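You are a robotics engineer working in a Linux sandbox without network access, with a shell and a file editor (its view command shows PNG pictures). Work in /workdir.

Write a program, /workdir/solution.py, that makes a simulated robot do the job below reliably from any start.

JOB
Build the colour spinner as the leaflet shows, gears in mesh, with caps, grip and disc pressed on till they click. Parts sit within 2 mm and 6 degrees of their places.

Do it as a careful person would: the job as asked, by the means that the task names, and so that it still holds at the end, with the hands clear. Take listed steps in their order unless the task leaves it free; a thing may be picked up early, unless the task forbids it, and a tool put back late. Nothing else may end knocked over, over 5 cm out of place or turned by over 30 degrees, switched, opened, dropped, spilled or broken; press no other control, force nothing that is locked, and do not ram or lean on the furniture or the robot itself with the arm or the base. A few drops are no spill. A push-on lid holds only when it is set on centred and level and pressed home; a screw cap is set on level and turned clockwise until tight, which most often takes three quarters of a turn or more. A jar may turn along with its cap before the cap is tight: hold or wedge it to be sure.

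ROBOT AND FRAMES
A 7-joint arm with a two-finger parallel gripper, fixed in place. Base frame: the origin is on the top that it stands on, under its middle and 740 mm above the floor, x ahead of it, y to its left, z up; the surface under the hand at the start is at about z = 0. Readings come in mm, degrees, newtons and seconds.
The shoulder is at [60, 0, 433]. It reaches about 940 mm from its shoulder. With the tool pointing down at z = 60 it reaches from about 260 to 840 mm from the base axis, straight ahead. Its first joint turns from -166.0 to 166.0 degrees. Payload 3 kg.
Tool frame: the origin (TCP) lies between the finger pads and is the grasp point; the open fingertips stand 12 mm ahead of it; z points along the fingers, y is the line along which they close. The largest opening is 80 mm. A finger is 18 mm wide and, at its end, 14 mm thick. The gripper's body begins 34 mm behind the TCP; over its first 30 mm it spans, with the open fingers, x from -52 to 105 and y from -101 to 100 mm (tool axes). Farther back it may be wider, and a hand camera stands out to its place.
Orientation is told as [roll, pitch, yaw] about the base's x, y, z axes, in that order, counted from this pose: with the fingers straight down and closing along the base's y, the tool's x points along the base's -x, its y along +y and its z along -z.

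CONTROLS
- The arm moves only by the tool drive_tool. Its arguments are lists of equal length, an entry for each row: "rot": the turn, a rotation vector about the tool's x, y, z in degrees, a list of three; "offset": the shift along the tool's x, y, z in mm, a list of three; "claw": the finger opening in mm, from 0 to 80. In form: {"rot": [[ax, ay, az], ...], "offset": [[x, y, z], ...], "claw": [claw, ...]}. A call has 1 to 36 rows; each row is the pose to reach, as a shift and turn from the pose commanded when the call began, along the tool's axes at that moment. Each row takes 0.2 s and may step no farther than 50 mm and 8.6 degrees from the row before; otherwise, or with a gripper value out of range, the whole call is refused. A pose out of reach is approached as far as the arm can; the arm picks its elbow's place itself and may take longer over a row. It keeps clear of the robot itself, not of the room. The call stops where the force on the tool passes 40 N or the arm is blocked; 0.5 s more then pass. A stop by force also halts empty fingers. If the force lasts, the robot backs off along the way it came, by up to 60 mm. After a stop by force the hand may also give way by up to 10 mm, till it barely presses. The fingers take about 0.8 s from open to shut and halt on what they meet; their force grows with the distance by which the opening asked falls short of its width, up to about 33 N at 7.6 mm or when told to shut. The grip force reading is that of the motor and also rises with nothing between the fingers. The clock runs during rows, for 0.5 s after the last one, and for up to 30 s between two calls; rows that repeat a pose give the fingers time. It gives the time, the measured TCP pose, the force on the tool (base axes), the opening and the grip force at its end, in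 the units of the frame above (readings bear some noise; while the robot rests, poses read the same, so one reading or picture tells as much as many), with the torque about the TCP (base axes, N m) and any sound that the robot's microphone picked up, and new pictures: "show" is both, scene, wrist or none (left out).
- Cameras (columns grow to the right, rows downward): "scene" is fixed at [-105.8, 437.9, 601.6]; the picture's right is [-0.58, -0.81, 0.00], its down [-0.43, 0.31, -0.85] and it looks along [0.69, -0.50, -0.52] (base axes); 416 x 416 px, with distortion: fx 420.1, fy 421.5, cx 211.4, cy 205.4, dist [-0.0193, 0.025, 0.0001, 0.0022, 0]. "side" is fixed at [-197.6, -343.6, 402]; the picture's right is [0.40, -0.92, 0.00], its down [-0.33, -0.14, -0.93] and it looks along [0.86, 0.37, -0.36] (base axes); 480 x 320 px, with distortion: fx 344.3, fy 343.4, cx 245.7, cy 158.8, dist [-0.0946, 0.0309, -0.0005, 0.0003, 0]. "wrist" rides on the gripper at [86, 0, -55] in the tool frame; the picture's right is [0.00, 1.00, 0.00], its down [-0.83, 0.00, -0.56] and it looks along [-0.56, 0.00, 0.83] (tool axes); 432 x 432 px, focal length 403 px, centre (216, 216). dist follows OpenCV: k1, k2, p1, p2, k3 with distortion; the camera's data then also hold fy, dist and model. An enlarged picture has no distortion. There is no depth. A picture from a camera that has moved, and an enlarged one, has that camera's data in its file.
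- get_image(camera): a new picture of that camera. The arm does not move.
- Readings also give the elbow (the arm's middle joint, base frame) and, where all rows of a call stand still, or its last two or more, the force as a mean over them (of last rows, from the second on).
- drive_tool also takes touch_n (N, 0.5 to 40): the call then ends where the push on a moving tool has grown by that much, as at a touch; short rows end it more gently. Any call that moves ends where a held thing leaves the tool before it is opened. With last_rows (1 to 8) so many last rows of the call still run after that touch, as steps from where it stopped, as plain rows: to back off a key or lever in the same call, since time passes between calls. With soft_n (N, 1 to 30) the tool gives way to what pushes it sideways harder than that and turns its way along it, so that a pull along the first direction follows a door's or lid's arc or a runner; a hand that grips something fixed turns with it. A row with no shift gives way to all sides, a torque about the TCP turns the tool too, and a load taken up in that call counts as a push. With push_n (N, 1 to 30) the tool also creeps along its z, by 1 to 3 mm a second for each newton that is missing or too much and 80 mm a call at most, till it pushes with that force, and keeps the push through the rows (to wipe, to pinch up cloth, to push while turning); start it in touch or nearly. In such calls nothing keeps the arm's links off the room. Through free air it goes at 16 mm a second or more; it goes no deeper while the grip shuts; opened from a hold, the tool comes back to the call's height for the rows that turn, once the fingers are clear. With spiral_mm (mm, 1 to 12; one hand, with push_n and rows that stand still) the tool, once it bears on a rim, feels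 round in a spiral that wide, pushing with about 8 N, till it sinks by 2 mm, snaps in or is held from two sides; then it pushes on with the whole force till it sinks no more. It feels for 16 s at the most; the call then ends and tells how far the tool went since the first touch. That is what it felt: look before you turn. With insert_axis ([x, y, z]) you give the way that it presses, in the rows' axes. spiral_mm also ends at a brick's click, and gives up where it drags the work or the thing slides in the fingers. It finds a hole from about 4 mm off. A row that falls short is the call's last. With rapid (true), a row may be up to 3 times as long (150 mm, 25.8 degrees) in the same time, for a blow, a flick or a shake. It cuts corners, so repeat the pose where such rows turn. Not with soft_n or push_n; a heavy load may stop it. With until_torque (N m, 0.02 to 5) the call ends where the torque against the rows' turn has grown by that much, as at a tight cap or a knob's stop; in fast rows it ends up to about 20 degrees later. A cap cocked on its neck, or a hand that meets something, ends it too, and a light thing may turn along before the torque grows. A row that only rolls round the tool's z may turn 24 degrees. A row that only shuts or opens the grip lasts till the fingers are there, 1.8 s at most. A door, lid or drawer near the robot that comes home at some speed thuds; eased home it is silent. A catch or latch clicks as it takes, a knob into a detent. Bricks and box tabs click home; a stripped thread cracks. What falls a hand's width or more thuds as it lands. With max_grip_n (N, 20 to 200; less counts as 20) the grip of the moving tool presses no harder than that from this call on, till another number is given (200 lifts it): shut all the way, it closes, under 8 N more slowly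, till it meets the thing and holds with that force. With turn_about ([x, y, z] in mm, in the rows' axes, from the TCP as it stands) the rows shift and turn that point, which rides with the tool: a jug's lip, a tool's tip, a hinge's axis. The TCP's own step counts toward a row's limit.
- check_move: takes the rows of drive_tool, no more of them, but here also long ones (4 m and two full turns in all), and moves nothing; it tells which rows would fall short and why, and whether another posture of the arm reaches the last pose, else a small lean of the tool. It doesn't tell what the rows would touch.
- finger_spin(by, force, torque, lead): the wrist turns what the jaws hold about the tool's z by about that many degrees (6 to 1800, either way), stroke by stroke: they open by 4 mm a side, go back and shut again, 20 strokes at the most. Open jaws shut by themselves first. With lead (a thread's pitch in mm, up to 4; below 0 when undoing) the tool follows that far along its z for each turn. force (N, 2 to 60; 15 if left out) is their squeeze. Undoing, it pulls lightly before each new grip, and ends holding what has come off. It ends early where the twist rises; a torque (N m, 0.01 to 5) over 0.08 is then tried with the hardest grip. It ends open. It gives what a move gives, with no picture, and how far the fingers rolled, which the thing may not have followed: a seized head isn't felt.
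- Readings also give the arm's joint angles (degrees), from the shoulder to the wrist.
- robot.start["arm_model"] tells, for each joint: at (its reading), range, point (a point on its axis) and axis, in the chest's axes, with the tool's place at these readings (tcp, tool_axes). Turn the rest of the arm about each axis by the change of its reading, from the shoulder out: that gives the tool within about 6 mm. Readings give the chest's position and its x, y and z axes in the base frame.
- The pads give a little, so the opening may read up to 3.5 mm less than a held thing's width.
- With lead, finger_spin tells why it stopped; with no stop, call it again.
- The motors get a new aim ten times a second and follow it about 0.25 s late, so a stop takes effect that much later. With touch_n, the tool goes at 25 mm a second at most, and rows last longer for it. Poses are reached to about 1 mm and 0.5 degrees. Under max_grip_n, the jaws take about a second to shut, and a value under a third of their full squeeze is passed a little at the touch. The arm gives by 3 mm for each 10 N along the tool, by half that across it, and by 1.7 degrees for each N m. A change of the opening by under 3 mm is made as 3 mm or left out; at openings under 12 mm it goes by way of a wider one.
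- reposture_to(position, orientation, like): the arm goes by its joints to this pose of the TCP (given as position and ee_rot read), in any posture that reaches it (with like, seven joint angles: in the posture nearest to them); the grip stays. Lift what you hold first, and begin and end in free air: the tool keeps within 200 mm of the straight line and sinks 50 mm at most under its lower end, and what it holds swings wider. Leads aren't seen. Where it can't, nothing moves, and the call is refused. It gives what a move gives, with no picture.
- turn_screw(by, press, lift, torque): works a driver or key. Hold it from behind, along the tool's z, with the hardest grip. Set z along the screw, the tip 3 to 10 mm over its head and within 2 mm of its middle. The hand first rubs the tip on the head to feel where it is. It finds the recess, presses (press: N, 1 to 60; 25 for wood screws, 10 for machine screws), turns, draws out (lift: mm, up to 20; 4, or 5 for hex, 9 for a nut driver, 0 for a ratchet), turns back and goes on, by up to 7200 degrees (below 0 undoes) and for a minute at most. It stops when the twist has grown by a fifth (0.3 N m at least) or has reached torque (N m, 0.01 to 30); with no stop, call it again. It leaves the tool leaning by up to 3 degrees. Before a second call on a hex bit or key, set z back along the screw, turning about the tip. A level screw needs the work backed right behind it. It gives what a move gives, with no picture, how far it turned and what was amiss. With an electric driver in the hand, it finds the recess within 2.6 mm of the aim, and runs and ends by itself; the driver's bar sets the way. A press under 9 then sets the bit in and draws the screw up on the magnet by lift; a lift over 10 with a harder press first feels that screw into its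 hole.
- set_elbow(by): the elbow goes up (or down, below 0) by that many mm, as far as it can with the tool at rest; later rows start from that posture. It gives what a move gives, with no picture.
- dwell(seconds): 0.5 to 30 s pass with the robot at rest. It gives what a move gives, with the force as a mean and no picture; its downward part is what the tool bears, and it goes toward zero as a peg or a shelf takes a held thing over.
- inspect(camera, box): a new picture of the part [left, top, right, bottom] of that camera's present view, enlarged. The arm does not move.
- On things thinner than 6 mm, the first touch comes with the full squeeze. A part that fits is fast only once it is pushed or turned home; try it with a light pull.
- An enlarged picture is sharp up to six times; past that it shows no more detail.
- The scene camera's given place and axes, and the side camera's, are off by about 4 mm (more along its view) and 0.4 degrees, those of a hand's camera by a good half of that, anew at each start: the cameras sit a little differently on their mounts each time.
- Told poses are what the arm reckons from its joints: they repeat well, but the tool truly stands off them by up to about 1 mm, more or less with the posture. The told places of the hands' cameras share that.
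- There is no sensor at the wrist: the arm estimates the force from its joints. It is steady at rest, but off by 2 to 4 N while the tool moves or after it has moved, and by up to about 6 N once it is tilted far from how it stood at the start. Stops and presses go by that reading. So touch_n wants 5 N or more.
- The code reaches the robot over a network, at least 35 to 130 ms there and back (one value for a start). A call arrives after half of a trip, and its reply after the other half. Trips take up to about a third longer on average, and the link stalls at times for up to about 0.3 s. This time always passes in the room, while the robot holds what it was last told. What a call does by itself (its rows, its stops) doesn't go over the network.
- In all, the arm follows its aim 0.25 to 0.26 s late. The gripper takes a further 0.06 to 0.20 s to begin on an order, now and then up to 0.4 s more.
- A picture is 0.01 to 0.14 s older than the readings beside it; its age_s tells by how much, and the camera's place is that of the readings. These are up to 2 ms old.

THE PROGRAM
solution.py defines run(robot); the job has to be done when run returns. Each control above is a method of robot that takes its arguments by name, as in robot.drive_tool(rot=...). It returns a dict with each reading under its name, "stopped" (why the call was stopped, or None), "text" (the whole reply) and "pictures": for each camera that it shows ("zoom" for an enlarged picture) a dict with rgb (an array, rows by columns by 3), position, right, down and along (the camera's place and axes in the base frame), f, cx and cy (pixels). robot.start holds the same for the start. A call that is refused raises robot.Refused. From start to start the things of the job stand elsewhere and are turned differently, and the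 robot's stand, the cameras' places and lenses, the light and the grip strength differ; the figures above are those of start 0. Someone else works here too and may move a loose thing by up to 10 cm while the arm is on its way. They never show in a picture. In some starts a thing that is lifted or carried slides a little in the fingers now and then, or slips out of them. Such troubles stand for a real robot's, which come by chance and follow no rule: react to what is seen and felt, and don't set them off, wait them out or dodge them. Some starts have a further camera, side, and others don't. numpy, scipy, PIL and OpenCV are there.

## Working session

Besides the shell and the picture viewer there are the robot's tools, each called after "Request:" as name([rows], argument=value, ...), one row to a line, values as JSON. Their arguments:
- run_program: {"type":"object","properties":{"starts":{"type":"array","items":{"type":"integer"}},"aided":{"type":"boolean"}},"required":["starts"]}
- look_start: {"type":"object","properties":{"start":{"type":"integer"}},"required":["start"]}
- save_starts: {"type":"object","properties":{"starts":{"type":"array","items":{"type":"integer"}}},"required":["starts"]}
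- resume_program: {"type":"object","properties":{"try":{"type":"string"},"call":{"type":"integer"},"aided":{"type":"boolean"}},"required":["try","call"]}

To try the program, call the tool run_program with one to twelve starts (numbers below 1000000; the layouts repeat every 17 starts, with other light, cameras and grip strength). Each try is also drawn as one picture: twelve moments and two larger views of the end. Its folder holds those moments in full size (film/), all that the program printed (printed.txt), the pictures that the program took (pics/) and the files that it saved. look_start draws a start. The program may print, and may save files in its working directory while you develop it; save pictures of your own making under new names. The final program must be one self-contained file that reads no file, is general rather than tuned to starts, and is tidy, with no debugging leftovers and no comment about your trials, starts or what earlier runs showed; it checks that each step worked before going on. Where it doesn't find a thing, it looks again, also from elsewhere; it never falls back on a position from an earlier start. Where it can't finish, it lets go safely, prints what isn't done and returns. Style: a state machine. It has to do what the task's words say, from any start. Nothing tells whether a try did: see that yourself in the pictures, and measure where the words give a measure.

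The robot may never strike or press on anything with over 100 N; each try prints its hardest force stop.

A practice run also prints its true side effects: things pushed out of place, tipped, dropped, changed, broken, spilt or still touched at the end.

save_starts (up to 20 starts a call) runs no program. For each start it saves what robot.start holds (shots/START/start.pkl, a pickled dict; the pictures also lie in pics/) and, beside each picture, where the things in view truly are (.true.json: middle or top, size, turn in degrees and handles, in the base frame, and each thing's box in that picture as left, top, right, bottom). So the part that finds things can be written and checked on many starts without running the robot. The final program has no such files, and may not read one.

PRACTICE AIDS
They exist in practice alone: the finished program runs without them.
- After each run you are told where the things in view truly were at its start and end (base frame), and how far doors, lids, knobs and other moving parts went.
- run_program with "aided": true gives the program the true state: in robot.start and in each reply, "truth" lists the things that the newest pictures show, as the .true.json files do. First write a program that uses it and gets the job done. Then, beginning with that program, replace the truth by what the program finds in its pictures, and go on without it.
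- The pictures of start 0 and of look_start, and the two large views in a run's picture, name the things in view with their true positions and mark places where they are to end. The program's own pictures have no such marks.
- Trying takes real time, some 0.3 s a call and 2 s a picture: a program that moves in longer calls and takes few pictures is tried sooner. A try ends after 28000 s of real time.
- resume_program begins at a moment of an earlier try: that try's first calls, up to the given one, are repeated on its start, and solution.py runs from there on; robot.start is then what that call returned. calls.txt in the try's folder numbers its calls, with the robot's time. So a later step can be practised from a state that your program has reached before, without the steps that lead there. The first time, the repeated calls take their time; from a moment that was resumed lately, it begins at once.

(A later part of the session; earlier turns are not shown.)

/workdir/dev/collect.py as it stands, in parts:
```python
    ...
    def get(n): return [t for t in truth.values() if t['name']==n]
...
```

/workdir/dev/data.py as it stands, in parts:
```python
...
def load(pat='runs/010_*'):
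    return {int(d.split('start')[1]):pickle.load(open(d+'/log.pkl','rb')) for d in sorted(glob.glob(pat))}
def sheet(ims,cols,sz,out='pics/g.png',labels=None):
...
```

View /workdir/pics/g.png

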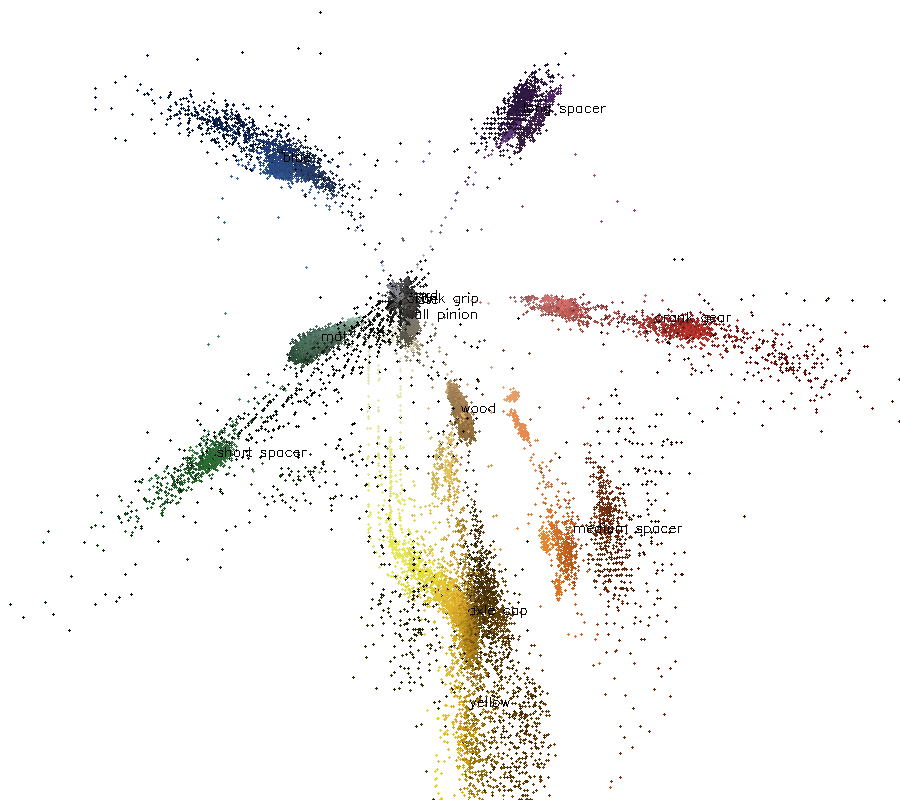

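```bash
cd /workdir && ls -la && ls src dev runs && cat src/a_core.py
```

```text
total 56
drwxr-xr-x  8 agent agent  4096 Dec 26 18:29 .
drwxr-xr-x 22 root  root   4096 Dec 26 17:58 ..
drwxr-xr-x  2 agent agent  4096 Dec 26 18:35 dev
drwxr-xr-x  2 agent agent  4096 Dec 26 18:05 pics
drwxr-xr-x 18 agent agent  4096 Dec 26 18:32 runs
drwxr-xr-x 19 agent agent  4096 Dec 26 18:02 shots
-rw-r--r--  1 agent agent 16831 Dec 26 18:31 solution.py
drwxr-xr-x  2 agent agent  4096 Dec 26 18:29 src
drwxr-xr-x  3 agent agent  4096 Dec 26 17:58 start0
-rw-r--r--  1 agent agent   582 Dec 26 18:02 tools_show.py
dev:
ba.py
base.py
col.py
collect.py
data.py
e1.py
e2.py
e3.py
e4.py
e5.py
e6.py
grid.py
prof.py
rect.py

runs:
002_start12
003_start10
004_start0
005_start0
006_start0
007_start0
008_start0
009_start16
010_start18
010_start19
010_start21
010_start22
010_start28
010_start31
010_start32
010_start33

src:
a_core.py
b_robot.py
"""Builds the colour spinner: finds the kit with the wrist camera and fits its parts in the leaflet's order.

Lengths are in mm and angles in degrees. A pose is a 4 x 4 matrix. A part's frame has its origin in
the middle of its foot and z along its bore. The plate's frame lies on the table under the plate's
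middle, with x from axle A to axle D.
"""
from dataclasses import dataclass, field
from functools import lru_cache
from itertools import product

import cv2
import numpy as np
from scipy.optimize import least_squares
from scipy.spatial.transform import Rotation

X, Y, Z = np.eye(3)
DOWN = np.diag([-1.0, 1.0, -1.0])


# ---------------------------------------------------------------- geometry

def unit(v):
    return np.asarray(v, float) / np.linalg.norm(v)


def wrap(angle, period=360.0):
    return (angle + period / 2) % period - period / 2


def turn(vector):
    """The rotation matrix of a rotation vector."""
    return cv2.Rodrigues(np.radians(np.asarray(vector, float)))[0]


def turn_vector(matrix):
    return Rotation.from_matrix(matrix).as_rotvec(degrees=True)


def swing(a, b):
    """The rotation vector of the shortest turn that takes direction a to direction b."""
    normal = np.cross(a, b)
    size = np.linalg.norm(normal)
    return (normal / size if size > 1e-9 else X) * np.degrees(np.arctan2(size, np.dot(a, b)))


def angle_between(a, b):
    return float(np.linalg.norm(swing(a, b)))


def heading(v):
    return float(np.degrees(np.arctan2(v[1], v[0])))


def pose(position=(0, 0, 0), axes=np.eye(3)):
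    result = np.eye(4)
    result[:3, :3], result[:3, 3] = axes, position
    return result


def inverse(frame):
    return pose(-frame[:3, :3].T @ frame[:3, 3], frame[:3, :3].T)


def apply(frame, points):
    return np.asarray(points, float) @ frame[:3, :3].T + frame[:3, 3]


def shifted(frame, step):
    return pose(frame[:3, 3] + step, frame[:3, :3])


def gap(a, b):
    """The level distance between two points."""
    return float(np.hypot(a[0] - b[0], a[1] - b[1]))


def tool_axes(yaw, pitch=0.0):
    """Fingers down, turned by yaw; a positive pitch raises the camera's side of the hand."""
    return turn(Z * yaw) @ turn(Y * pitch) @ DOWN


def lean_and_yaw(axes):
    lean = swing(-Z, axes[:, 2])
    return lean, heading(-(turn(-lean) @ axes)[:, 0])


def ring(radius, z, count=48, x=0.0):
    angles = np.arange(count) * 2 * np.pi / count
    return np.stack([x + radius * np.cos(angles), radius * np.sin(angles), np.full(count, float(z))], 1)


def box_skin(low, high, spacing):
    """Points on the faces of a box."""
    ticks = [np.linspace(a, b, int(np.ceil((b - a) / spacing)) + 1) for a, b in zip(low, high)]
    points = np.stack(np.meshgrid(*ticks), -1).reshape(-1, 3)
    return points[(np.isclose(points, low) | np.isclose(points, high)).any(1)]


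class Solid:
    """A box or an upright cylinder about a pose, for distance checks."""

    def __init__(self, frame, half, round_=False):
        self.frame, self.half, self.round = frame, np.asarray(half, float), round_
        self.middle = frame[:3, 3]
        self.reach = float(np.linalg.norm(self.half))
        self.top = self.middle[2] + float(np.abs(frame[2, :3]) @ self.half)

    @staticmethod
    def box(frame, low, high):
        low, high = np.asarray(low, float), np.asarray(high, float)
        return Solid(frame @ pose((low + high) / 2), (high - low) / 2)

    @staticmethod
    def rod(frame, radius, bottom, top, x=0.0, y=0.0):
        return Solid(frame @ pose((x, y, (bottom + top) / 2)), (radius, radius, (top - bottom) / 2), True)

    def distance(self, points):
        local = np.abs((points - self.middle) @ self.frame[:3, :3])
        if self.round:
            over = np.stack([np.hypot(local[..., 0], local[..., 1]), local[..., 2]], -1) - self.half[1:]
        else:
            over = local - self.half
        return np.linalg.norm(np.maximum(over, 0), axis=-1) + np.minimum(over.max(-1), 0)


def clearance(balls, solids, limit=30.0):
    """The least distance between balls (rows of x, y, z, radius) and solids, up to a limit."""
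    middle = balls[:, :3].mean(0)
    spread = float((np.linalg.norm(balls[:, :3] - middle, axis=1) + balls[:, 3]).max())
    for solid in solids:
        if solid.distance(middle) - spread < limit:
            limit = min(limit, float((solid.distance(balls[:, :3]) - balls[:, 3]).min()))
    return limit


def as_balls(points, radius):
    return np.column_stack([points, np.full(len(points), float(radius))])


def moved_balls(frame, balls):
    return np.column_stack([apply(frame, balls[:, :3]), balls[:, 3]])
```

```bash
cd /workdir && cat src/b_robot.py && cat dev/collect.py && cat dev/data.py
```

```text
# ---------------------------------------------------------------- the robot

TIP = 12.0
OPEN = 80.0
CAMERA_MOUNT = pose((85.5, 0.0, -54.6), np.array([[0, 1, 0], [-0.8271, 0, -0.5621], [-0.5621, 0, 0.8271]]).T)
CAMERA_SLANT = 34.2
STAND = [Solid.box(np.eye(4), (-300, -128, 70), (152, 218, 102)),
         Solid.rod(np.eye(4), 105, 0, 100, 40),
         Solid.rod(np.eye(4), 85, 100, 500, 60)]


@lru_cache(maxsize=None)
def finger_balls(opening):
    pad = box_skin((-9, 0, -6), (9, 14, TIP), 2.3)
    pad[:, 2] = np.minimum(pad[:, 2], TIP + 7 - np.abs(pad[:, 0]))
    finger = np.vstack([as_balls(pad, 0), as_balls(box_skin((-10, 10, -34), (10, 26, -10), 4), 1)])
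    finger[:, 1] += opening / 2
    return np.vstack([finger, finger * (1, -1, 1, 1)])


@lru_cache(maxsize=None)
def body_balls():
    """The gripper's body with the box on its back, the camera on its stalk and the flange."""
    body = box_skin((-19, -102, -108), (19, 104, -34), 9)
    body[:, 0] *= 1 + (-34 - body[:, 2]) / 150
    camera = apply(CAMERA_MOUNT, box_skin((-13, -14, -27), (13, 14, -3), 7))
    return np.vstack([as_balls(np.vstack([body, camera, box_skin((-52, -13, -84), (-29, 13, -47), 7)]), 3),
                      as_balls(np.linspace((30, 0, -95), (85, 0, -73), 7), 9),
                      [[0, 0, -140, 52], [0, -55, -135, 40]]])


@lru_cache(maxsize=None)
def hand_balls(opening):
    return np.vstack([finger_balls(opening), body_balls()])


class Kinematics:
    """The arm's joint chain, to tell beforehand whether a pose lies well within reach."""

    def __init__(self, start):
        model, chest = start['arm_model'], np.array(start['chest position'])
        self.at = np.array(model['at'])
        self.low, self.high = np.array(model['range']).T
        self.points, self.axes = np.array(model['point']) + chest, np.array([unit(a) for a in model['axis']])
        self.tool = pose(np.array(model['tcp']) + chest, np.array(model['tool_axes']).T)
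        self.shoulder = self.points[0]

    def chain(self, joints):
        frame, points, axes = np.eye(4), [], []
        for point, axis, change in zip(self.points, self.axes, joints - self.at):
            points.append(apply(frame, point))
            axes.append(frame[:3, :3] @ axis)
            rotation = turn(axis * change)
            frame = frame @ pose(point - rotation @ point, rotation)
        return frame @ self.tool, np.array(points), np.array(axes)

    def azimuth(self, position):
        return heading(position - self.shoulder)

    def unwound(self, frame):
        """The tool's lean and its yaw, the latter on the turn that the last joint can follow."""
        lean, yaw = lean_and_yaw(frame[:3, :3])
        middle = self.azimuth(frame[:3, 3]) - (self.low[6] + self.high[6]) / 2
        return lean, middle + wrap(yaw - middle)

    def solve(self, frame):
        """Joint angles for a pose, with the elbow up and no joint near its end; else None."""
        azimuth = self.azimuth(frame[:3, 3])
        lean, yaw = self.unwound(frame)
        rest = np.array([azimuth, 30, 0, 125, 0, 30, azimuth - yaw])
        room = np.array([10, 10, 10, 3, 50, 5, 12])
        joints = rest.copy()
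        weights = np.array([1, 1, 0.25, 1, 0.7, 1, 1])
        for _ in range(30):
            tool, points, axes = self.chain(joints)
            error = np.r_[frame[:3, 3] - tool[:3, 3], 4 * turn_vector(frame[:3, :3] @ tool[:3, :3].T)]
            if np.abs(error).max() < 1:
                return joints if abs(joints[2]) < 45 else None
            jacobian = np.vstack([np.radians(np.cross(axes, tool[:3, 3] - points)).T, 4 * axes.T]) * weights
            step = weights * (jacobian.T @ np.linalg.solve(jacobian @ jacobian.T + 0.02 * np.eye(6), error))
            joints = np.clip(joints + step * min(1, 25 / np.abs(step).max()), self.low + room, self.high - room)
        return None

    def arm_balls(self, joints):
        """The wrist and the forearm."""
        tool, points, axes = self.chain(joints)
        wrist = points[5]
        return np.vstack([as_balls(np.linspace(wrist, apply(tool, (0, 0, -215)), 3), 62),
                          as_balls(np.linspace(wrist, wrist - 300 * axes[4], 6), 70),
                          as_balls(wrist + np.outer((-60, 60), axes[5]), 55)])


class Arm:
    """Moves the tool to poses of the base frame."""

    def __init__(self, robot):
        self.robot = robot
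        self.kinematics = Kinematics(robot.start)
        self.claw = OPEN
        self.aim = None
        self.take(robot.start, None)

    def take(self, reply, aim):
        """Takes in a reply, and keeps the estimate of the commanded pose close to the readings."""
        self.reply = reply
        self.at = pose(reply['position'], Rotation.from_euler('xyz', reply['ee_rot'], degrees=True).as_matrix() @ DOWN)
        self.opening = reply['opening']
        self.stopped = reply['stopped']
        self.clicked = 'click' in reply['text'].lower()
        self.arrived = aim is not None and not self.stopped and self.is_at(aim, 2.5)
        if self.arrived:
            error = turn_vector(self.at[:3, :3] @ aim[:3, :3].T)
            self.aim = pose(aim[:3, 3] + 0.25 * (self.at - aim)[:3, 3], turn(0.25 * error) @ aim[:3, :3])
        else:
            self.aim = self.at
        return self.arrived

    def is_at(self, frame, within):
        return (np.linalg.norm((self.at - frame)[:3, 3]) < within
                and np.linalg.norm(turn_vector(self.at[:3, :3].T @ frame[:3, :3])) < within / 2)

    def rows(self, poses):
        steps = [inverse(self.aim) @ frame for frame in poses]
        return dict(rot=[turn_vector(step[:3, :3]).tolist() for step in steps],
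                    offset=[step[:3, 3].tolist() for step in steps], claw=[float(self.claw)] * len(steps))

    def follow(self, poses, **options):
        for first in range(0, len(poses), 36):
            batch = poses[first:first + 36]
            if not self.take(self.robot.drive_tool(**self.rows(batch), **options), batch[-1]):
                break
        return self.arrived

    def line(self, start, goal, step=42.0):
        shift, twist = (goal - start)[:3, 3], turn_vector(goal[:3, :3] @ start[:3, :3].T)
        count = int(np.ceil(max(np.linalg.norm(shift) / step, np.linalg.norm(twist) / 7.5, 1e-6)))
        return [pose(start[:3, 3] + shift * share, turn(twist * share) @ start[:3, :3])
                for share in np.arange(1, count + 1) / count]

    def arc(self, start, goal):
        """Poses from start to goal that keep round the shoulder and turn the way that the wrist can."""
        shoulder = self.kinematics.shoulder

        def values(frame):
            lean, yaw = self.kinematics.unwound(frame)
            return np.r_[gap(frame[:3, 3], shoulder), self.kinematics.azimuth(frame[:3, 3]), frame[2, 3], yaw, lean]

        first, last = values(start), values(goal)
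        change = last - first
        length = np.linalg.norm([change[0], np.radians(change[1]) * max(first[0], last[0]), change[2]])
        count = int(np.ceil(max(length / 42, (abs(change[3]) + np.linalg.norm(change[4:])) / 7.5, 1e-6)))
        return [pose(shoulder * (1, 1, 0) + turn(Z * v[1]) @ (v[0], 0, v[2]), turn(v[4:]) @ tool_axes(v[3]))
                for v in np.linspace(first, last, count + 1)[1:]]

    def move(self, *goals, step=42.0, **options):
        """Goes in straight lines through the goals."""
        poses = []
        for goal in goals:
            poses += self.line(poses[-1] if poses else self.aim, goal, step)
        return self.follow(poses, **options)

    def can_follow(self, poses):
        poses = poses[::-1][::int(np.ceil(len(poses) / 36))][::-1]
        return 'would fall short' not in self.robot.check_move(**self.rows(poses))

    def reposture(self, frame, joints):
        orientation = Rotation.from_matrix(frame[:3, :3] @ DOWN).as_euler('xyz', degrees=True)
        try:
            reply = self.robot.reposture_to(position=frame[:3, 3].tolist(), orientation=orientation.tolist(),
                                            like=joints.tolist())
        except self.robot.Refused:
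            return False
        return self.take(reply, frame)

    def set_claw(self, opening):
        self.claw = opening
        return self.follow([self.aim] * 2)

    def rest(self, seconds=0.5):
        return self.take(self.robot.dwell(seconds=seconds), self.aim)
import pickle
def run(robot):
    arm=Arm(robot); K=arm.kinematics; log=[]
    truth={}
    def note(r):
        for t in r.get('truth',[]):
            if 'size' in t: truth[(t['name'],round(t['centre'][0]/20),round(t['centre'][1]/20))]=t
    note(robot.start)
    def shot(name,box=None,**k):
        r=robot.get_image(camera='wrist') if box is None else robot.inspect(camera='wrist',box=box)
        note(r); log.append(dict(name=name,pic=list(r['pictures'].values())[0],at=arm.at,**k))
    def zoom(name,P,rad,**k):
        v=apply(inverse(arm.at@CAMERA_MOUNT),P); h=int(min(215,max(36,403*rad/v[2]))); u=np.clip(216+403*v[:2]/v[2],h,432-h).astype(int)
        shot(name,[int(u[0]-h),int(u[1]-h),int(u[0]+h),int(u[1]+h)],**k)
    def get(n): return [t for t in truth.values() if t['name']==n]
    t=get('gear plate')[0]; PL=pose(t['centre'][:2]+[0],turn(Z*t['yaw']))
    def solids():
        s=list(STAND)+[Solid.box(PL,(-330,-140,0),(330,60,65)),Solid.box(PL,(-85,-38,0),(85,38,80))]
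        for t in get('colour spinner leaflet')[:1]:
            F=pose(t['centre'][:2]+[0],turn(Z*t['yaw']))@pose((0,-97,0),turn(X*-27))
            s.append(Solid.box(F,(-215,-8,0),(215,150,305)))
        return s
    def travel(T,q):
        S=solids()
        for h in (140,180,230,300,370):
            a=shifted(arm.aim,Z*max(0,h-arm.aim[2,3])); b=shifted(T,Z*max(0,h-T[2,3]))
            mid=arm.arc(a,b)
            if min(clearance(moved_balls(f,hand_balls(80)),S) for f in mid)>10: break
        P=arm.line(arm.aim,a)+mid+arm.line(b,T)+[T]
        if not arm.can_follow(P):
            print('  cannot follow',np.round(T[:3,3]),np.round(q),arm.reply['joint angles'])
            arm.move(a); ok=arm.reposture(b,q); print('  reposture',ok); arm.move(T)
        else: arm.follow(P)
        if not arm.arrived: print('  not arrived',np.round((arm.at-T)[:3,3],1),arm.stopped)
        open("q.txt","a").write(f"{np.round(q)} {np.round(arm.reply["joint angles"])}\n")
    def look(P,d,slant,yaws):
        S=solids(); best=[]
        for yaw in yaws:
            for s in (0,10,20,30):
              for sg in (1,-1):
                R=tool_axes(yaw,CAMERA_SLANT-slant+s*sg); C=pose((0,0,0),R)@CAMERA_MOUNT
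                T=pose(P-C[:3,3]-C[:3,2]*d,R)
                best.append((s*5+abs(K.unwound(T)[1]-K.unwound(arm.at)[1])*.3,T))
        for c,T in sorted(best,key=lambda e:e[0]):
            if clearance(moved_balls(T,hand_balls(80)),S)<15: continue
            ray=np.linspace(P,apply(T@CAMERA_MOUNT,(0,0,0)),30)
            if clearance(as_balls(ray,0),STAND)<3: continue
            q=K.solve(T)
            if q is None or clearance(K.arm_balls(q),S[3:])<10: continue
            travel(T,q); return True
        print('no view',P); return False
    arm.move(shifted(arm.at,Z*max(0,390-arm.at[2,3])))
    az=heading(PL[:3,3]); az=45*round(az/45)
    look(turn(Z*az)@(480,0,0),570,8,[az]); shot('search')
    yaw=heading(-PL[:3,0])
    for x in (-220,0,220):
        look(apply(PL,(x,10,0)),470,0,[yaw]); shot('survey')
    for dy,sl,d in ((0,34,230),(90,34,230),(180,34,230),(90,5,230),(0,50,230),(0,34,170)):
        if look(apply(PL,(0,-15,22)),d,sl,[yaw+dy]): arm.rest(); zoom('plate',apply(PL,(0,-15,22)),95)
    names=('tall pinion','short spacer','medium spacer','long spacer','double gear','crank gear','axle cap','crank grip','colour disc')
    parts=sorted([t for t in truth.values() if t['name'] in names],key=lambda t:apply(inverse(PL),t['centre'])[0])
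    done=[]
    for t in parts:
        P=np.array(t['centre'],float)
        if any(gap(P,d)<12 for d in done): continue
        done.append(P)
        if look(P,220,34.2,np.arange(0,360,30)+len(done)*7):
            if len(done)%2: shot('look')
            zoom('part',P,max(t['size'])/2+10,truth=t)
    pickle.dump(dict(log=log,truth=list(truth.values())),open('log.pkl','wb'))
import pickle,glob,numpy as np,cv2
def load(pat='runs/010_*'):
    return {int(d.split('start')[1]):pickle.load(open(d+'/log.pkl','rb')) for d in sorted(glob.glob(pat))}
def sheet(ims,cols,sz,out='pics/g.png',labels=None):
    L=[]
    for n,i in enumerate(ims):
        h,w=i.shape[:2]; k=sz/max(h,w); i=cv2.resize(np.clip(i,0,255).astype(np.uint8),None,fx=k,fy=k,interpolation=cv2.INTER_AREA if k<1 else cv2.INTER_CUBIC)
        if i.ndim==2: i=np.dstack([i]*3)
        c=np.zeros((sz,sz,3),np.uint8); c[:min(sz,i.shape[0]),:min(sz,i.shape[1])]=i[:sz,:sz,::-1]
        if labels: cv2.putText(c,str(labels[n]),(3,12),0,0.4,(0,255,255),1)
        L.append(c)
    while len(L)%cols: L.append(L[0]*0)
    cv2.imwrite(out,np.vstack([np.hstack(L[r:r+cols]) for r in range(0,len(L),cols)]))
```

```bash
cd /workdir && cat dev/rect.py dev/ba.py; cat tools_show.py; python3 - <<'E'
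import sys; sys.path.insert(0,'dev')
from data import *
D=load()
d=D[18]
for e in d['log']: print(e['name'], e['pic']['rgb'].shape, {k:(np.round(v,2) if k!='rgb' else 0) for k,v in e['pic'].items() if k in('f','cx','cy','age_s')}, e.get('truth',{}).get('name'))
print(d['log'][0]['pic'].keys())
for t in d['truth']: print(t)
E
```

```text
import numpy as np, cv2, pickle
def proj(p,X):
    v=np.asarray(X)-p['position']; z=v@p['along']
    return np.stack([p['cx']+p['f']*(v@p['right'])/z,p['cy']+p['f']*(v@p['down'])/z],-1)
def rect(p,O,U,V,ur,vr,k,grid=10):
    u,v=np.meshgrid(np.arange(ur[0],ur[1],1/k),np.arange(vr[0],vr[1],1/k))
    uv=proj(p,O+u[...,None]*U+v[...,None]*V).astype(np.float32)
    im=cv2.remap(p['rgb'][...,::-1].copy(),uv[...,0]-.5,uv[...,1]-.5,cv2.INTER_CUBIC)
    o=im.copy()
    for a in range(int(np.ceil(ur[0]/grid))*grid,int(ur[1]),grid):
        cv2.line(o,(int((a-ur[0])*k),0),(int((a-ur[0])*k),9999),(0,255,255),1); cv2.putText(o,str(a),(int((a-ur[0])*k)+1,10),0,.33,(0,0,255))
    for a in range(int(np.ceil(vr[0]/grid))*grid,int(vr[1]),grid):
        cv2.line(o,(0,int((a-vr[0])*k)),(9999,int((a-vr[0])*k)),(0,255,255),1); cv2.putText(o,str(a),(1,int((a-vr[0])*k)-1),0,.33,(0,0,255))
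    return cv2.addWeighted(im,.4,o,.6,0)
import sys; sys.path.insert(0,'dev')
from rect import *
from scipy.optimize import least_squares
from scipy.spatial.transform import Rotation as Rot
LL=pickle.load(open('runs/005_start0/log.pkl','rb'))
L=[e for e in LL if e['name']=='plate']
def cam(p,c):
    Rc=np.stack([p['right'],p['down'],p['along']],1); U,_,Vt=np.linalg.svd(Rc); Rc=U@Vt
    R2=Rc@Rot.from_rotvec(c[3:6],degrees=True).as_matrix()
    return dict(p,position=p['position']+Rc@c[:3],right=R2[:,0],down=R2[:,1],along=R2[:,2],f=p['f']*(1+c[6]/100))
O=np.array([495,-60,0.])
marks=np.array([[-80,0,22],[-52.2,31,22],[-17.4,31,22],[17.4,31,22],[52.2,31,22]],float)
W=lambda m:O+m*[-1,1,1]
def blob(p,X,hx,hy,k=8):
    u,v=np.meshgrid(np.arange(-hx,hx,1/k),np.arange(-hy,hy,1/k))
    P=X+u[...,None]*[1,0,0]+v[...,None]*[0,1,0]
    uv=proj(p,P).astype(np.float32)
    g=cv2.remap(p['rgb'].astype(np.float32).mean(2),uv[...,0]-.5,uv[...,1]-.5,cv2.INTER_LINEAR,borderValue=-1e4)
    lo,hi=np.percentile(g,20),np.percentile(g,99)
    m=(g>lo+.6*(hi-lo)).astype(np.uint8)
    n,lab,st,ce=cv2.connectedComponentsWithStats(m)
    if n<2: return None
    i=1+np.argmax(st[1:,4])
    if g[cv2.dilate((lab==i).astype(np.uint8),np.ones((9,9)))>0].min()<0: return None
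    return proj(p,P[lab==i].mean(0)),st[i,4]/k/k
obs=[]
for j,e in enumerate(L):
    s=''
    for i,m in enumerate(marks):
        b=blob(e['pic'],W(m),8,24 if i==0 else 8)
        s+=' %6.1f'%(b[1] if b else 0)
        if b: obs.append((j,i,b[0],b[1]))
    print(j,s)
med=[np.median([o[3] for o in obs if o[1]==i]) for i in range(5)]
obs=[o for o in obs if abs(o[3]/med[o[1]]-1)<(.15 if o[1] else .03) and o[0] not in(2,4,7)]
def res(x):
    c=x[:7]; M=x[7:].reshape(5,3)
    return np.concatenate([(proj(cam(L[j]['pic'],c),W(M[i]))-uv)*240/L[j]['pic']['f'] for j,i,uv,a in obs]+[[c[6]*10]])
r=least_squares(res,np.r_[np.zeros(7),marks.ravel()],loss='soft_l1',f_scale=.2)
np.set_printoptions(precision=2,suppress=True,linewidth=150)
print(r.x[:7]); print(r.x[7:].reshape(5,3))
for j in range(12): print(j,np.array([r.fun[2*k:2*k+2] for k,o in enumerate(obs) if o[0]==j]).ravel())
print(np.sqrt(np.diag(np.linalg.inv(r.jac.T@r.jac)))[:10]*.15)
c=r.x[:7]
ims=[rect(cam(e['pic'],c),np.array([495,-60,0.]),np.array([-1.,0,0]),np.array([0,0,-1.]),(-62,62),(-85,-50),11,5) for e in (L[4],L[11])]
cv2.imwrite('pics/g.png',np.vstack(ims))
import json,glob,pickle,sys
for s in range(14,17):
    th={}
    for f in sorted(glob.glob(f'shots/{s}/pics/*.true.json')):
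        for t in json.load(open(f))['things']:
            th[(t['name'],tuple(t['centre']))]=t
    st=pickle.load(open(f'shots/{s}/start.pkl','rb'))
    print('---',s,list(st['pictures']),st['position'],st['ee_rot'])
    for k,t in sorted(th.items()):
        print('  ',t['name'],t['centre'],t.get('size'),t.get('yaw'),t.get('tilt'),t.get('foot_top_z'), {k:v for k,v in t.items() if k not in('name','centre','size','yaw','tilt','foot_top_z','box')} or '')
search (432, 432, 3) {'f': np.float64(402.7), 'cx': np.float64(216.0), 'cy': np.float64(216.0), 'age_s': np.float64(0.04)} None
survey (432, 432, 3) {'f': np.float64(402.7), 'cx': np.float64(216.0), 'cy': np.float64(216.0), 'age_s': np.float64(0.05)} None
survey (432, 432, 3) {'f': np.float64(402.7), 'cx': np.float64(216.0), 'cy': np.float64(216.0), 'age_s': np.float64(0.03)} None
survey (432, 432, 3) {'f': np.float64(402.7), 'cx': np.float64(216.0), 'cy': np.float64(216.0), 'age_s': np.float64(0.03)} None
plate (432, 432, 3) {'f': np.float64(524.0), 'cx': np.float64(217.3), 'cy': np.float64(216.0), 'age_s': np.float64(0.03)} None
plate (432, 432, 3) {'f': np.float64(524.0), 'cx': np.float64(217.3), 'cy': np.float64(216.0), 'age_s': np.float64(0.03)} None
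plate (432, 432, 3) {'f': np.float64(524.0), 'cx': np.float64(217.3), 'cy': np.float64(216.0), 'age_s': np.float64(0.05)} None
plate (432, 432, 3) {'f': np.float64(524.0), 'cx': np.float64(217.3), 'cy': np.float64(218.6), 'age_s': np.float64(0.02)} None
plate (432, 432, 3) {'f': np.float64(524.0), 'cx': np.float64(216.0), 'cy': np.float64(218.6), 'age_s': np.float64(0.05)} None
plate (432, 432, 3) {'f': np.float64(404.6), 'cx': np.float64(217.0), 'cy': np.float64(215.0), 'age_s': np.float64(0.02)} None
look (432, 432, 3) {'f': np.float64(402.7), 'cx': np.float64(216.0), 'cy': np.float64(216.0), 'age_s': np.float64(0.02)} None
part (432, 432, 3) {'f': np.float64(2416.2), 'cx': np.float64(228.0), 'cy': np.float64(210.0), 'age_s': np.float64(0.05)} short spacer
part (432, 432, 3) {'f': np.float64(1338.2), 'cx': np.float64(219.3), 'cy': np.float64(216.0), 'age_s': np.float64(0.03)} double gear
look (432, 432, 3) {'f': np.float64(402.7), 'cx': np.float64(216.0), 'cy': np.float64(216.0), 'age_s': np.float64(0.05)} None
part (432, 432, 3) {'f': np.float64(2416.2), 'cx': np.float64(216.0), 'cy': np.float64(210.0), 'age_s': np.float64(0.03)} axle cap
part (432, 432, 3) {'f': np.float64(1933.0), 'cx': np.float64(225.6), 'cy': np.float64(220.8), 'age_s': np.float64(0.04)} long spacer
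look (432, 432, 3) {'f': np.float64(402.7), 'cx': np.float64(216.0), 'cy': np.float64(216.0), 'age_s': np.float64(0.04)} None
part (432, 432, 3) {'f': np.float64(1338.2), 'cx': np.float64(212.7), 'cy': np.float64(219.3), 'age_s': np.float64(0.04)} tall pinion
part (432, 432, 3) {'f': np.float64(1318.0), 'cx': np.float64(216.0), 'cy': np.float64(216.0), 'age_s': np.float64(0.04)} colour disc
look (432, 432, 3) {'f': np.float64(402.7), 'cx': np.float64(216.0), 'cy': np.float64(216.0), 'age_s': np.float64(0.03)} None
part (432, 432, 3) {'f': np.float64(2174.6), 'cx': np.float64(216.0), 'cy': np.float64(221.4), 'age_s': np.float64(0.02)} crank grip
part (432, 432, 3) {'f': np.float64(2416.2), 'cx': np.float64(216.0), 'cy': np.float64(222.0), 'age_s': np.float64(0.03)} axle cap
look (432, 432, 3) {'f': np.float64(402.7), 'cx': np.float64(216.0), 'cy': np.float64(216.0), 'age_s': np.float64(0.04)} None
part (432, 432, 3) {'f': np.float64(1338.2), 'cx': np.float64(222.6), 'cy': np.float64(219.3), 'age_s': np.float64(0.04)} crank gear
part (432, 432, 3) {'f': np.float64(2416.2), 'cx': np.float64(84.0), 'cy': np.float64(12.0), 'age_s': np.float64(0.04)} medium spacer
look (432, 432, 3) {'f': np.float64(402.7), 'cx': np.float64(216.0), 'cy': np.float64(216.0), 'age_s': np.float64(0.02)} None
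part (432, 432, 3) {'f': np.float64(1359.1), 'cx': np.float64(216.0), 'cy': np.float64(216.0), 'age_s': np.float64(0.05)} double gear
part (432, 432, 3) {'f': np.float64(2416.2), 'cx': np.float64(264.0), 'cy': np.float64(-588.0), 'age_s': np.float64(0.02)} axle cap
dict_keys(['position', 'right', 'down', 'along', 'f', 'cx', 'cy', 'age_s', 'rgb'])
{'name': 'gear plate', 'centre': [308.0, -392.0, 46.0], 'size': [170.0, 76.0, 67.0], 'yaw': 135.0, 'tilt': 0, 'foot_top_z': [12.0, 79.0]}
{'name': 'tall pinion', 'centre': [327.0, -580.0, 11.0], 'size': [30.0, 30.0, 51.0], 'yaw': -55.0, 'tilt': 102, 'foot_top_z': [-13.0, 34.0]}
{'name': 'short spacer', 'centre': [617.0, -459.0, 5.0], 'size': [16.0, 16.0, 10.0], 'yaw': -30.0, 'tilt': 0, 'foot_top_z': [0.0, 10.0]}
{'name': 'medium spacer', 'centre': [205.0, -188.0, 22.0], 'size': [16.0, 16.0, 20.0], 'yaw': -157.0, 'tilt': 0, 'foot_top_z': [12.0, 32.0]}
{'name': 'long spacer', 'centre': [542.0, -463.0, 27.0], 'size': [16.0, 16.0, 30.0], 'yaw': -125.0, 'tilt': 0, 'foot_top_z': [12.0, 42.0]}
{'name': 'double gear', 'centre': [494.0, -535.0, 22.0], 'size': [51.0, 51.0, 19.0], 'yaw': 32.0, 'tilt': 0, 'foot_top_z': [12.0, 31.0]}
{'name': 'double gear', 'centre': [117.0, -216.0, 22.0], 'size': [51.0, 51.0, 19.0], 'yaw': 135.0, 'tilt': 0, 'foot_top_z': [12.0, 31.0]}
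{'name': 'crank gear', 'centre': [187.0, -286.0, 25.0], 'size': [51.0, 51.0, 25.0], 'yaw': 135.0, 'tilt': 0, 'foot_top_z': [12.0, 37.0]}
{'name': 'axle cap', 'centre': [583.0, -425.0, 7.0], 'size': [14.0, 14.0, 13.0], 'yaw': -48.0, 'tilt': 0, 'foot_top_z': [0.0, 13.0]}
{'name': 'axle cap', 'centre': [215.0, -478.0, 7.0], 'size': [14.0, 14.0, 13.0], 'yaw': -174.0, 'tilt': 0, 'foot_top_z': [0.0, 13.0]}
{'name': 'axle cap', 'centre': [210.0, -101.0, 19.0], 'size': [14.0, 14.0, 13.0], 'yaw': 178.0, 'tilt': 0, 'foot_top_z': [12.0, 25.0]}
{'name': 'crank grip', 'centre': [329.0, -523.0, 8.0], 'size': [15.0, 15.0, 24.0], 'yaw': 15.0, 'tilt': 90, 'foot_top_z': [0.0, 15.0]}
{'name': 'colour disc', 'centre': [455.0, -401.0, 18.0], 'size': [52.0, 52.0, 11.0], 'yaw': 135.0, 'tilt': 0, 'foot_top_z': [12.0, 23.0]}
{'name': 'colour spinner leaflet', 'centre': [28.0, -511.0, 133.0], 'size': [420.0, 193.0, 265.0], 'yaw': 129.0, 'tilt': 0, 'foot_top_z': [0.0, 265.0]}
{'name': 'gear project board', 'centre': [336.0, -364.0, 10.0], 'size': [660.0, 200.0, 19.0], 'yaw': 135.0, 'tilt': 0, 'foot_top_z': [0.0, 19.0]}
```

View /workdir/start0/pics/000_scene.png

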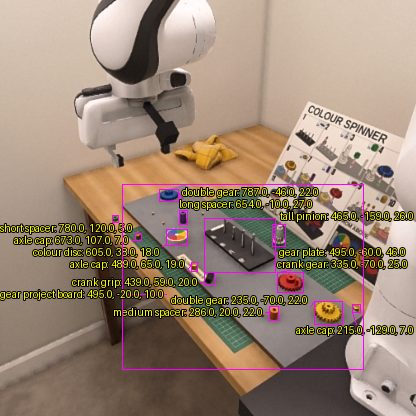

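```bash
cd /workdir && python3 - <<'E'
import sys; sys.path.insert(0,'dev')
from data import *
D=load()
ims=[];lab=[]
for s in (18,21,28):
    for e in D[s]['log']:
        if e['name'] in('search','survey'): ims.append(e['pic']['rgb']); lab.append(f"{s} {e['name']}")
sheet(ims,4,380,labels=lab)
E
```

```text
(no output)
```

View /workdir/pics/g.png

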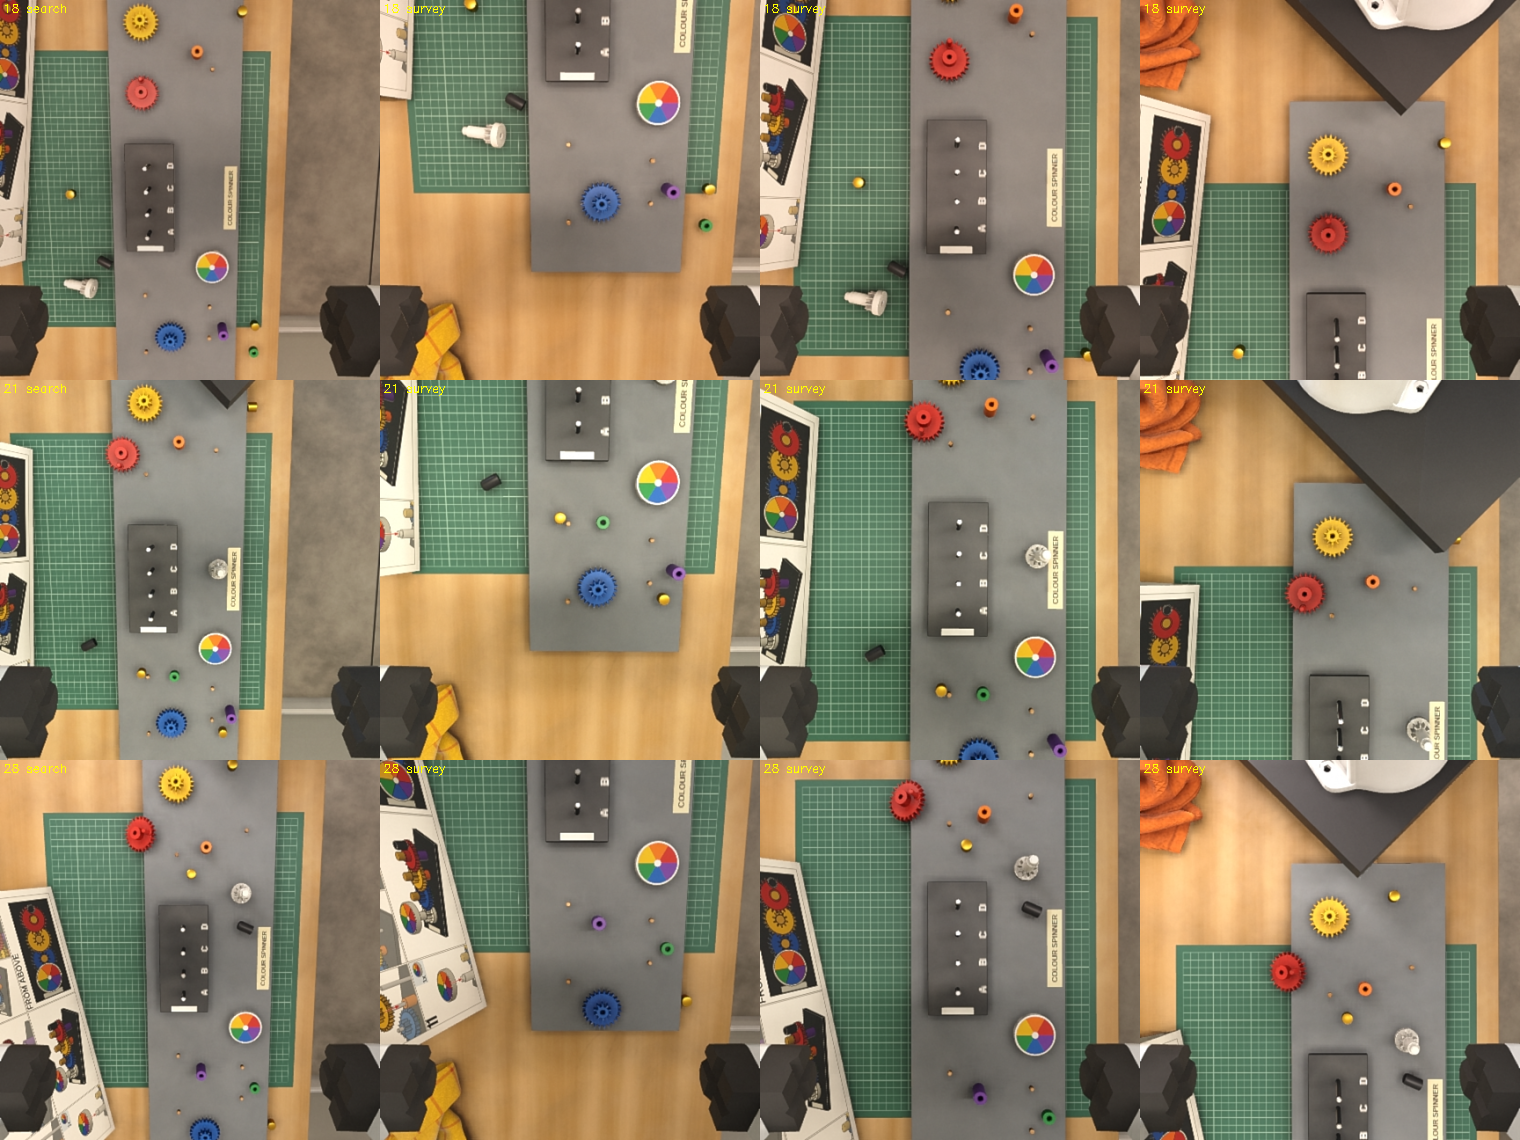

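```bash
cd /workdir && python3 - <<'E'
import sys; sys.path.insert(0,'dev')
from data import *
D=load()
ims=[];lab=[]
for s in (18,21,28,31):
    for e in D[s]['log']:
        if e['name'] in('part',): ims.append(e['pic']['rgb']); lab.append(f"{s} {e['truth']['name']}")
sheet(ims,8,200,labels=lab)
E
```

```text
(no output)
```

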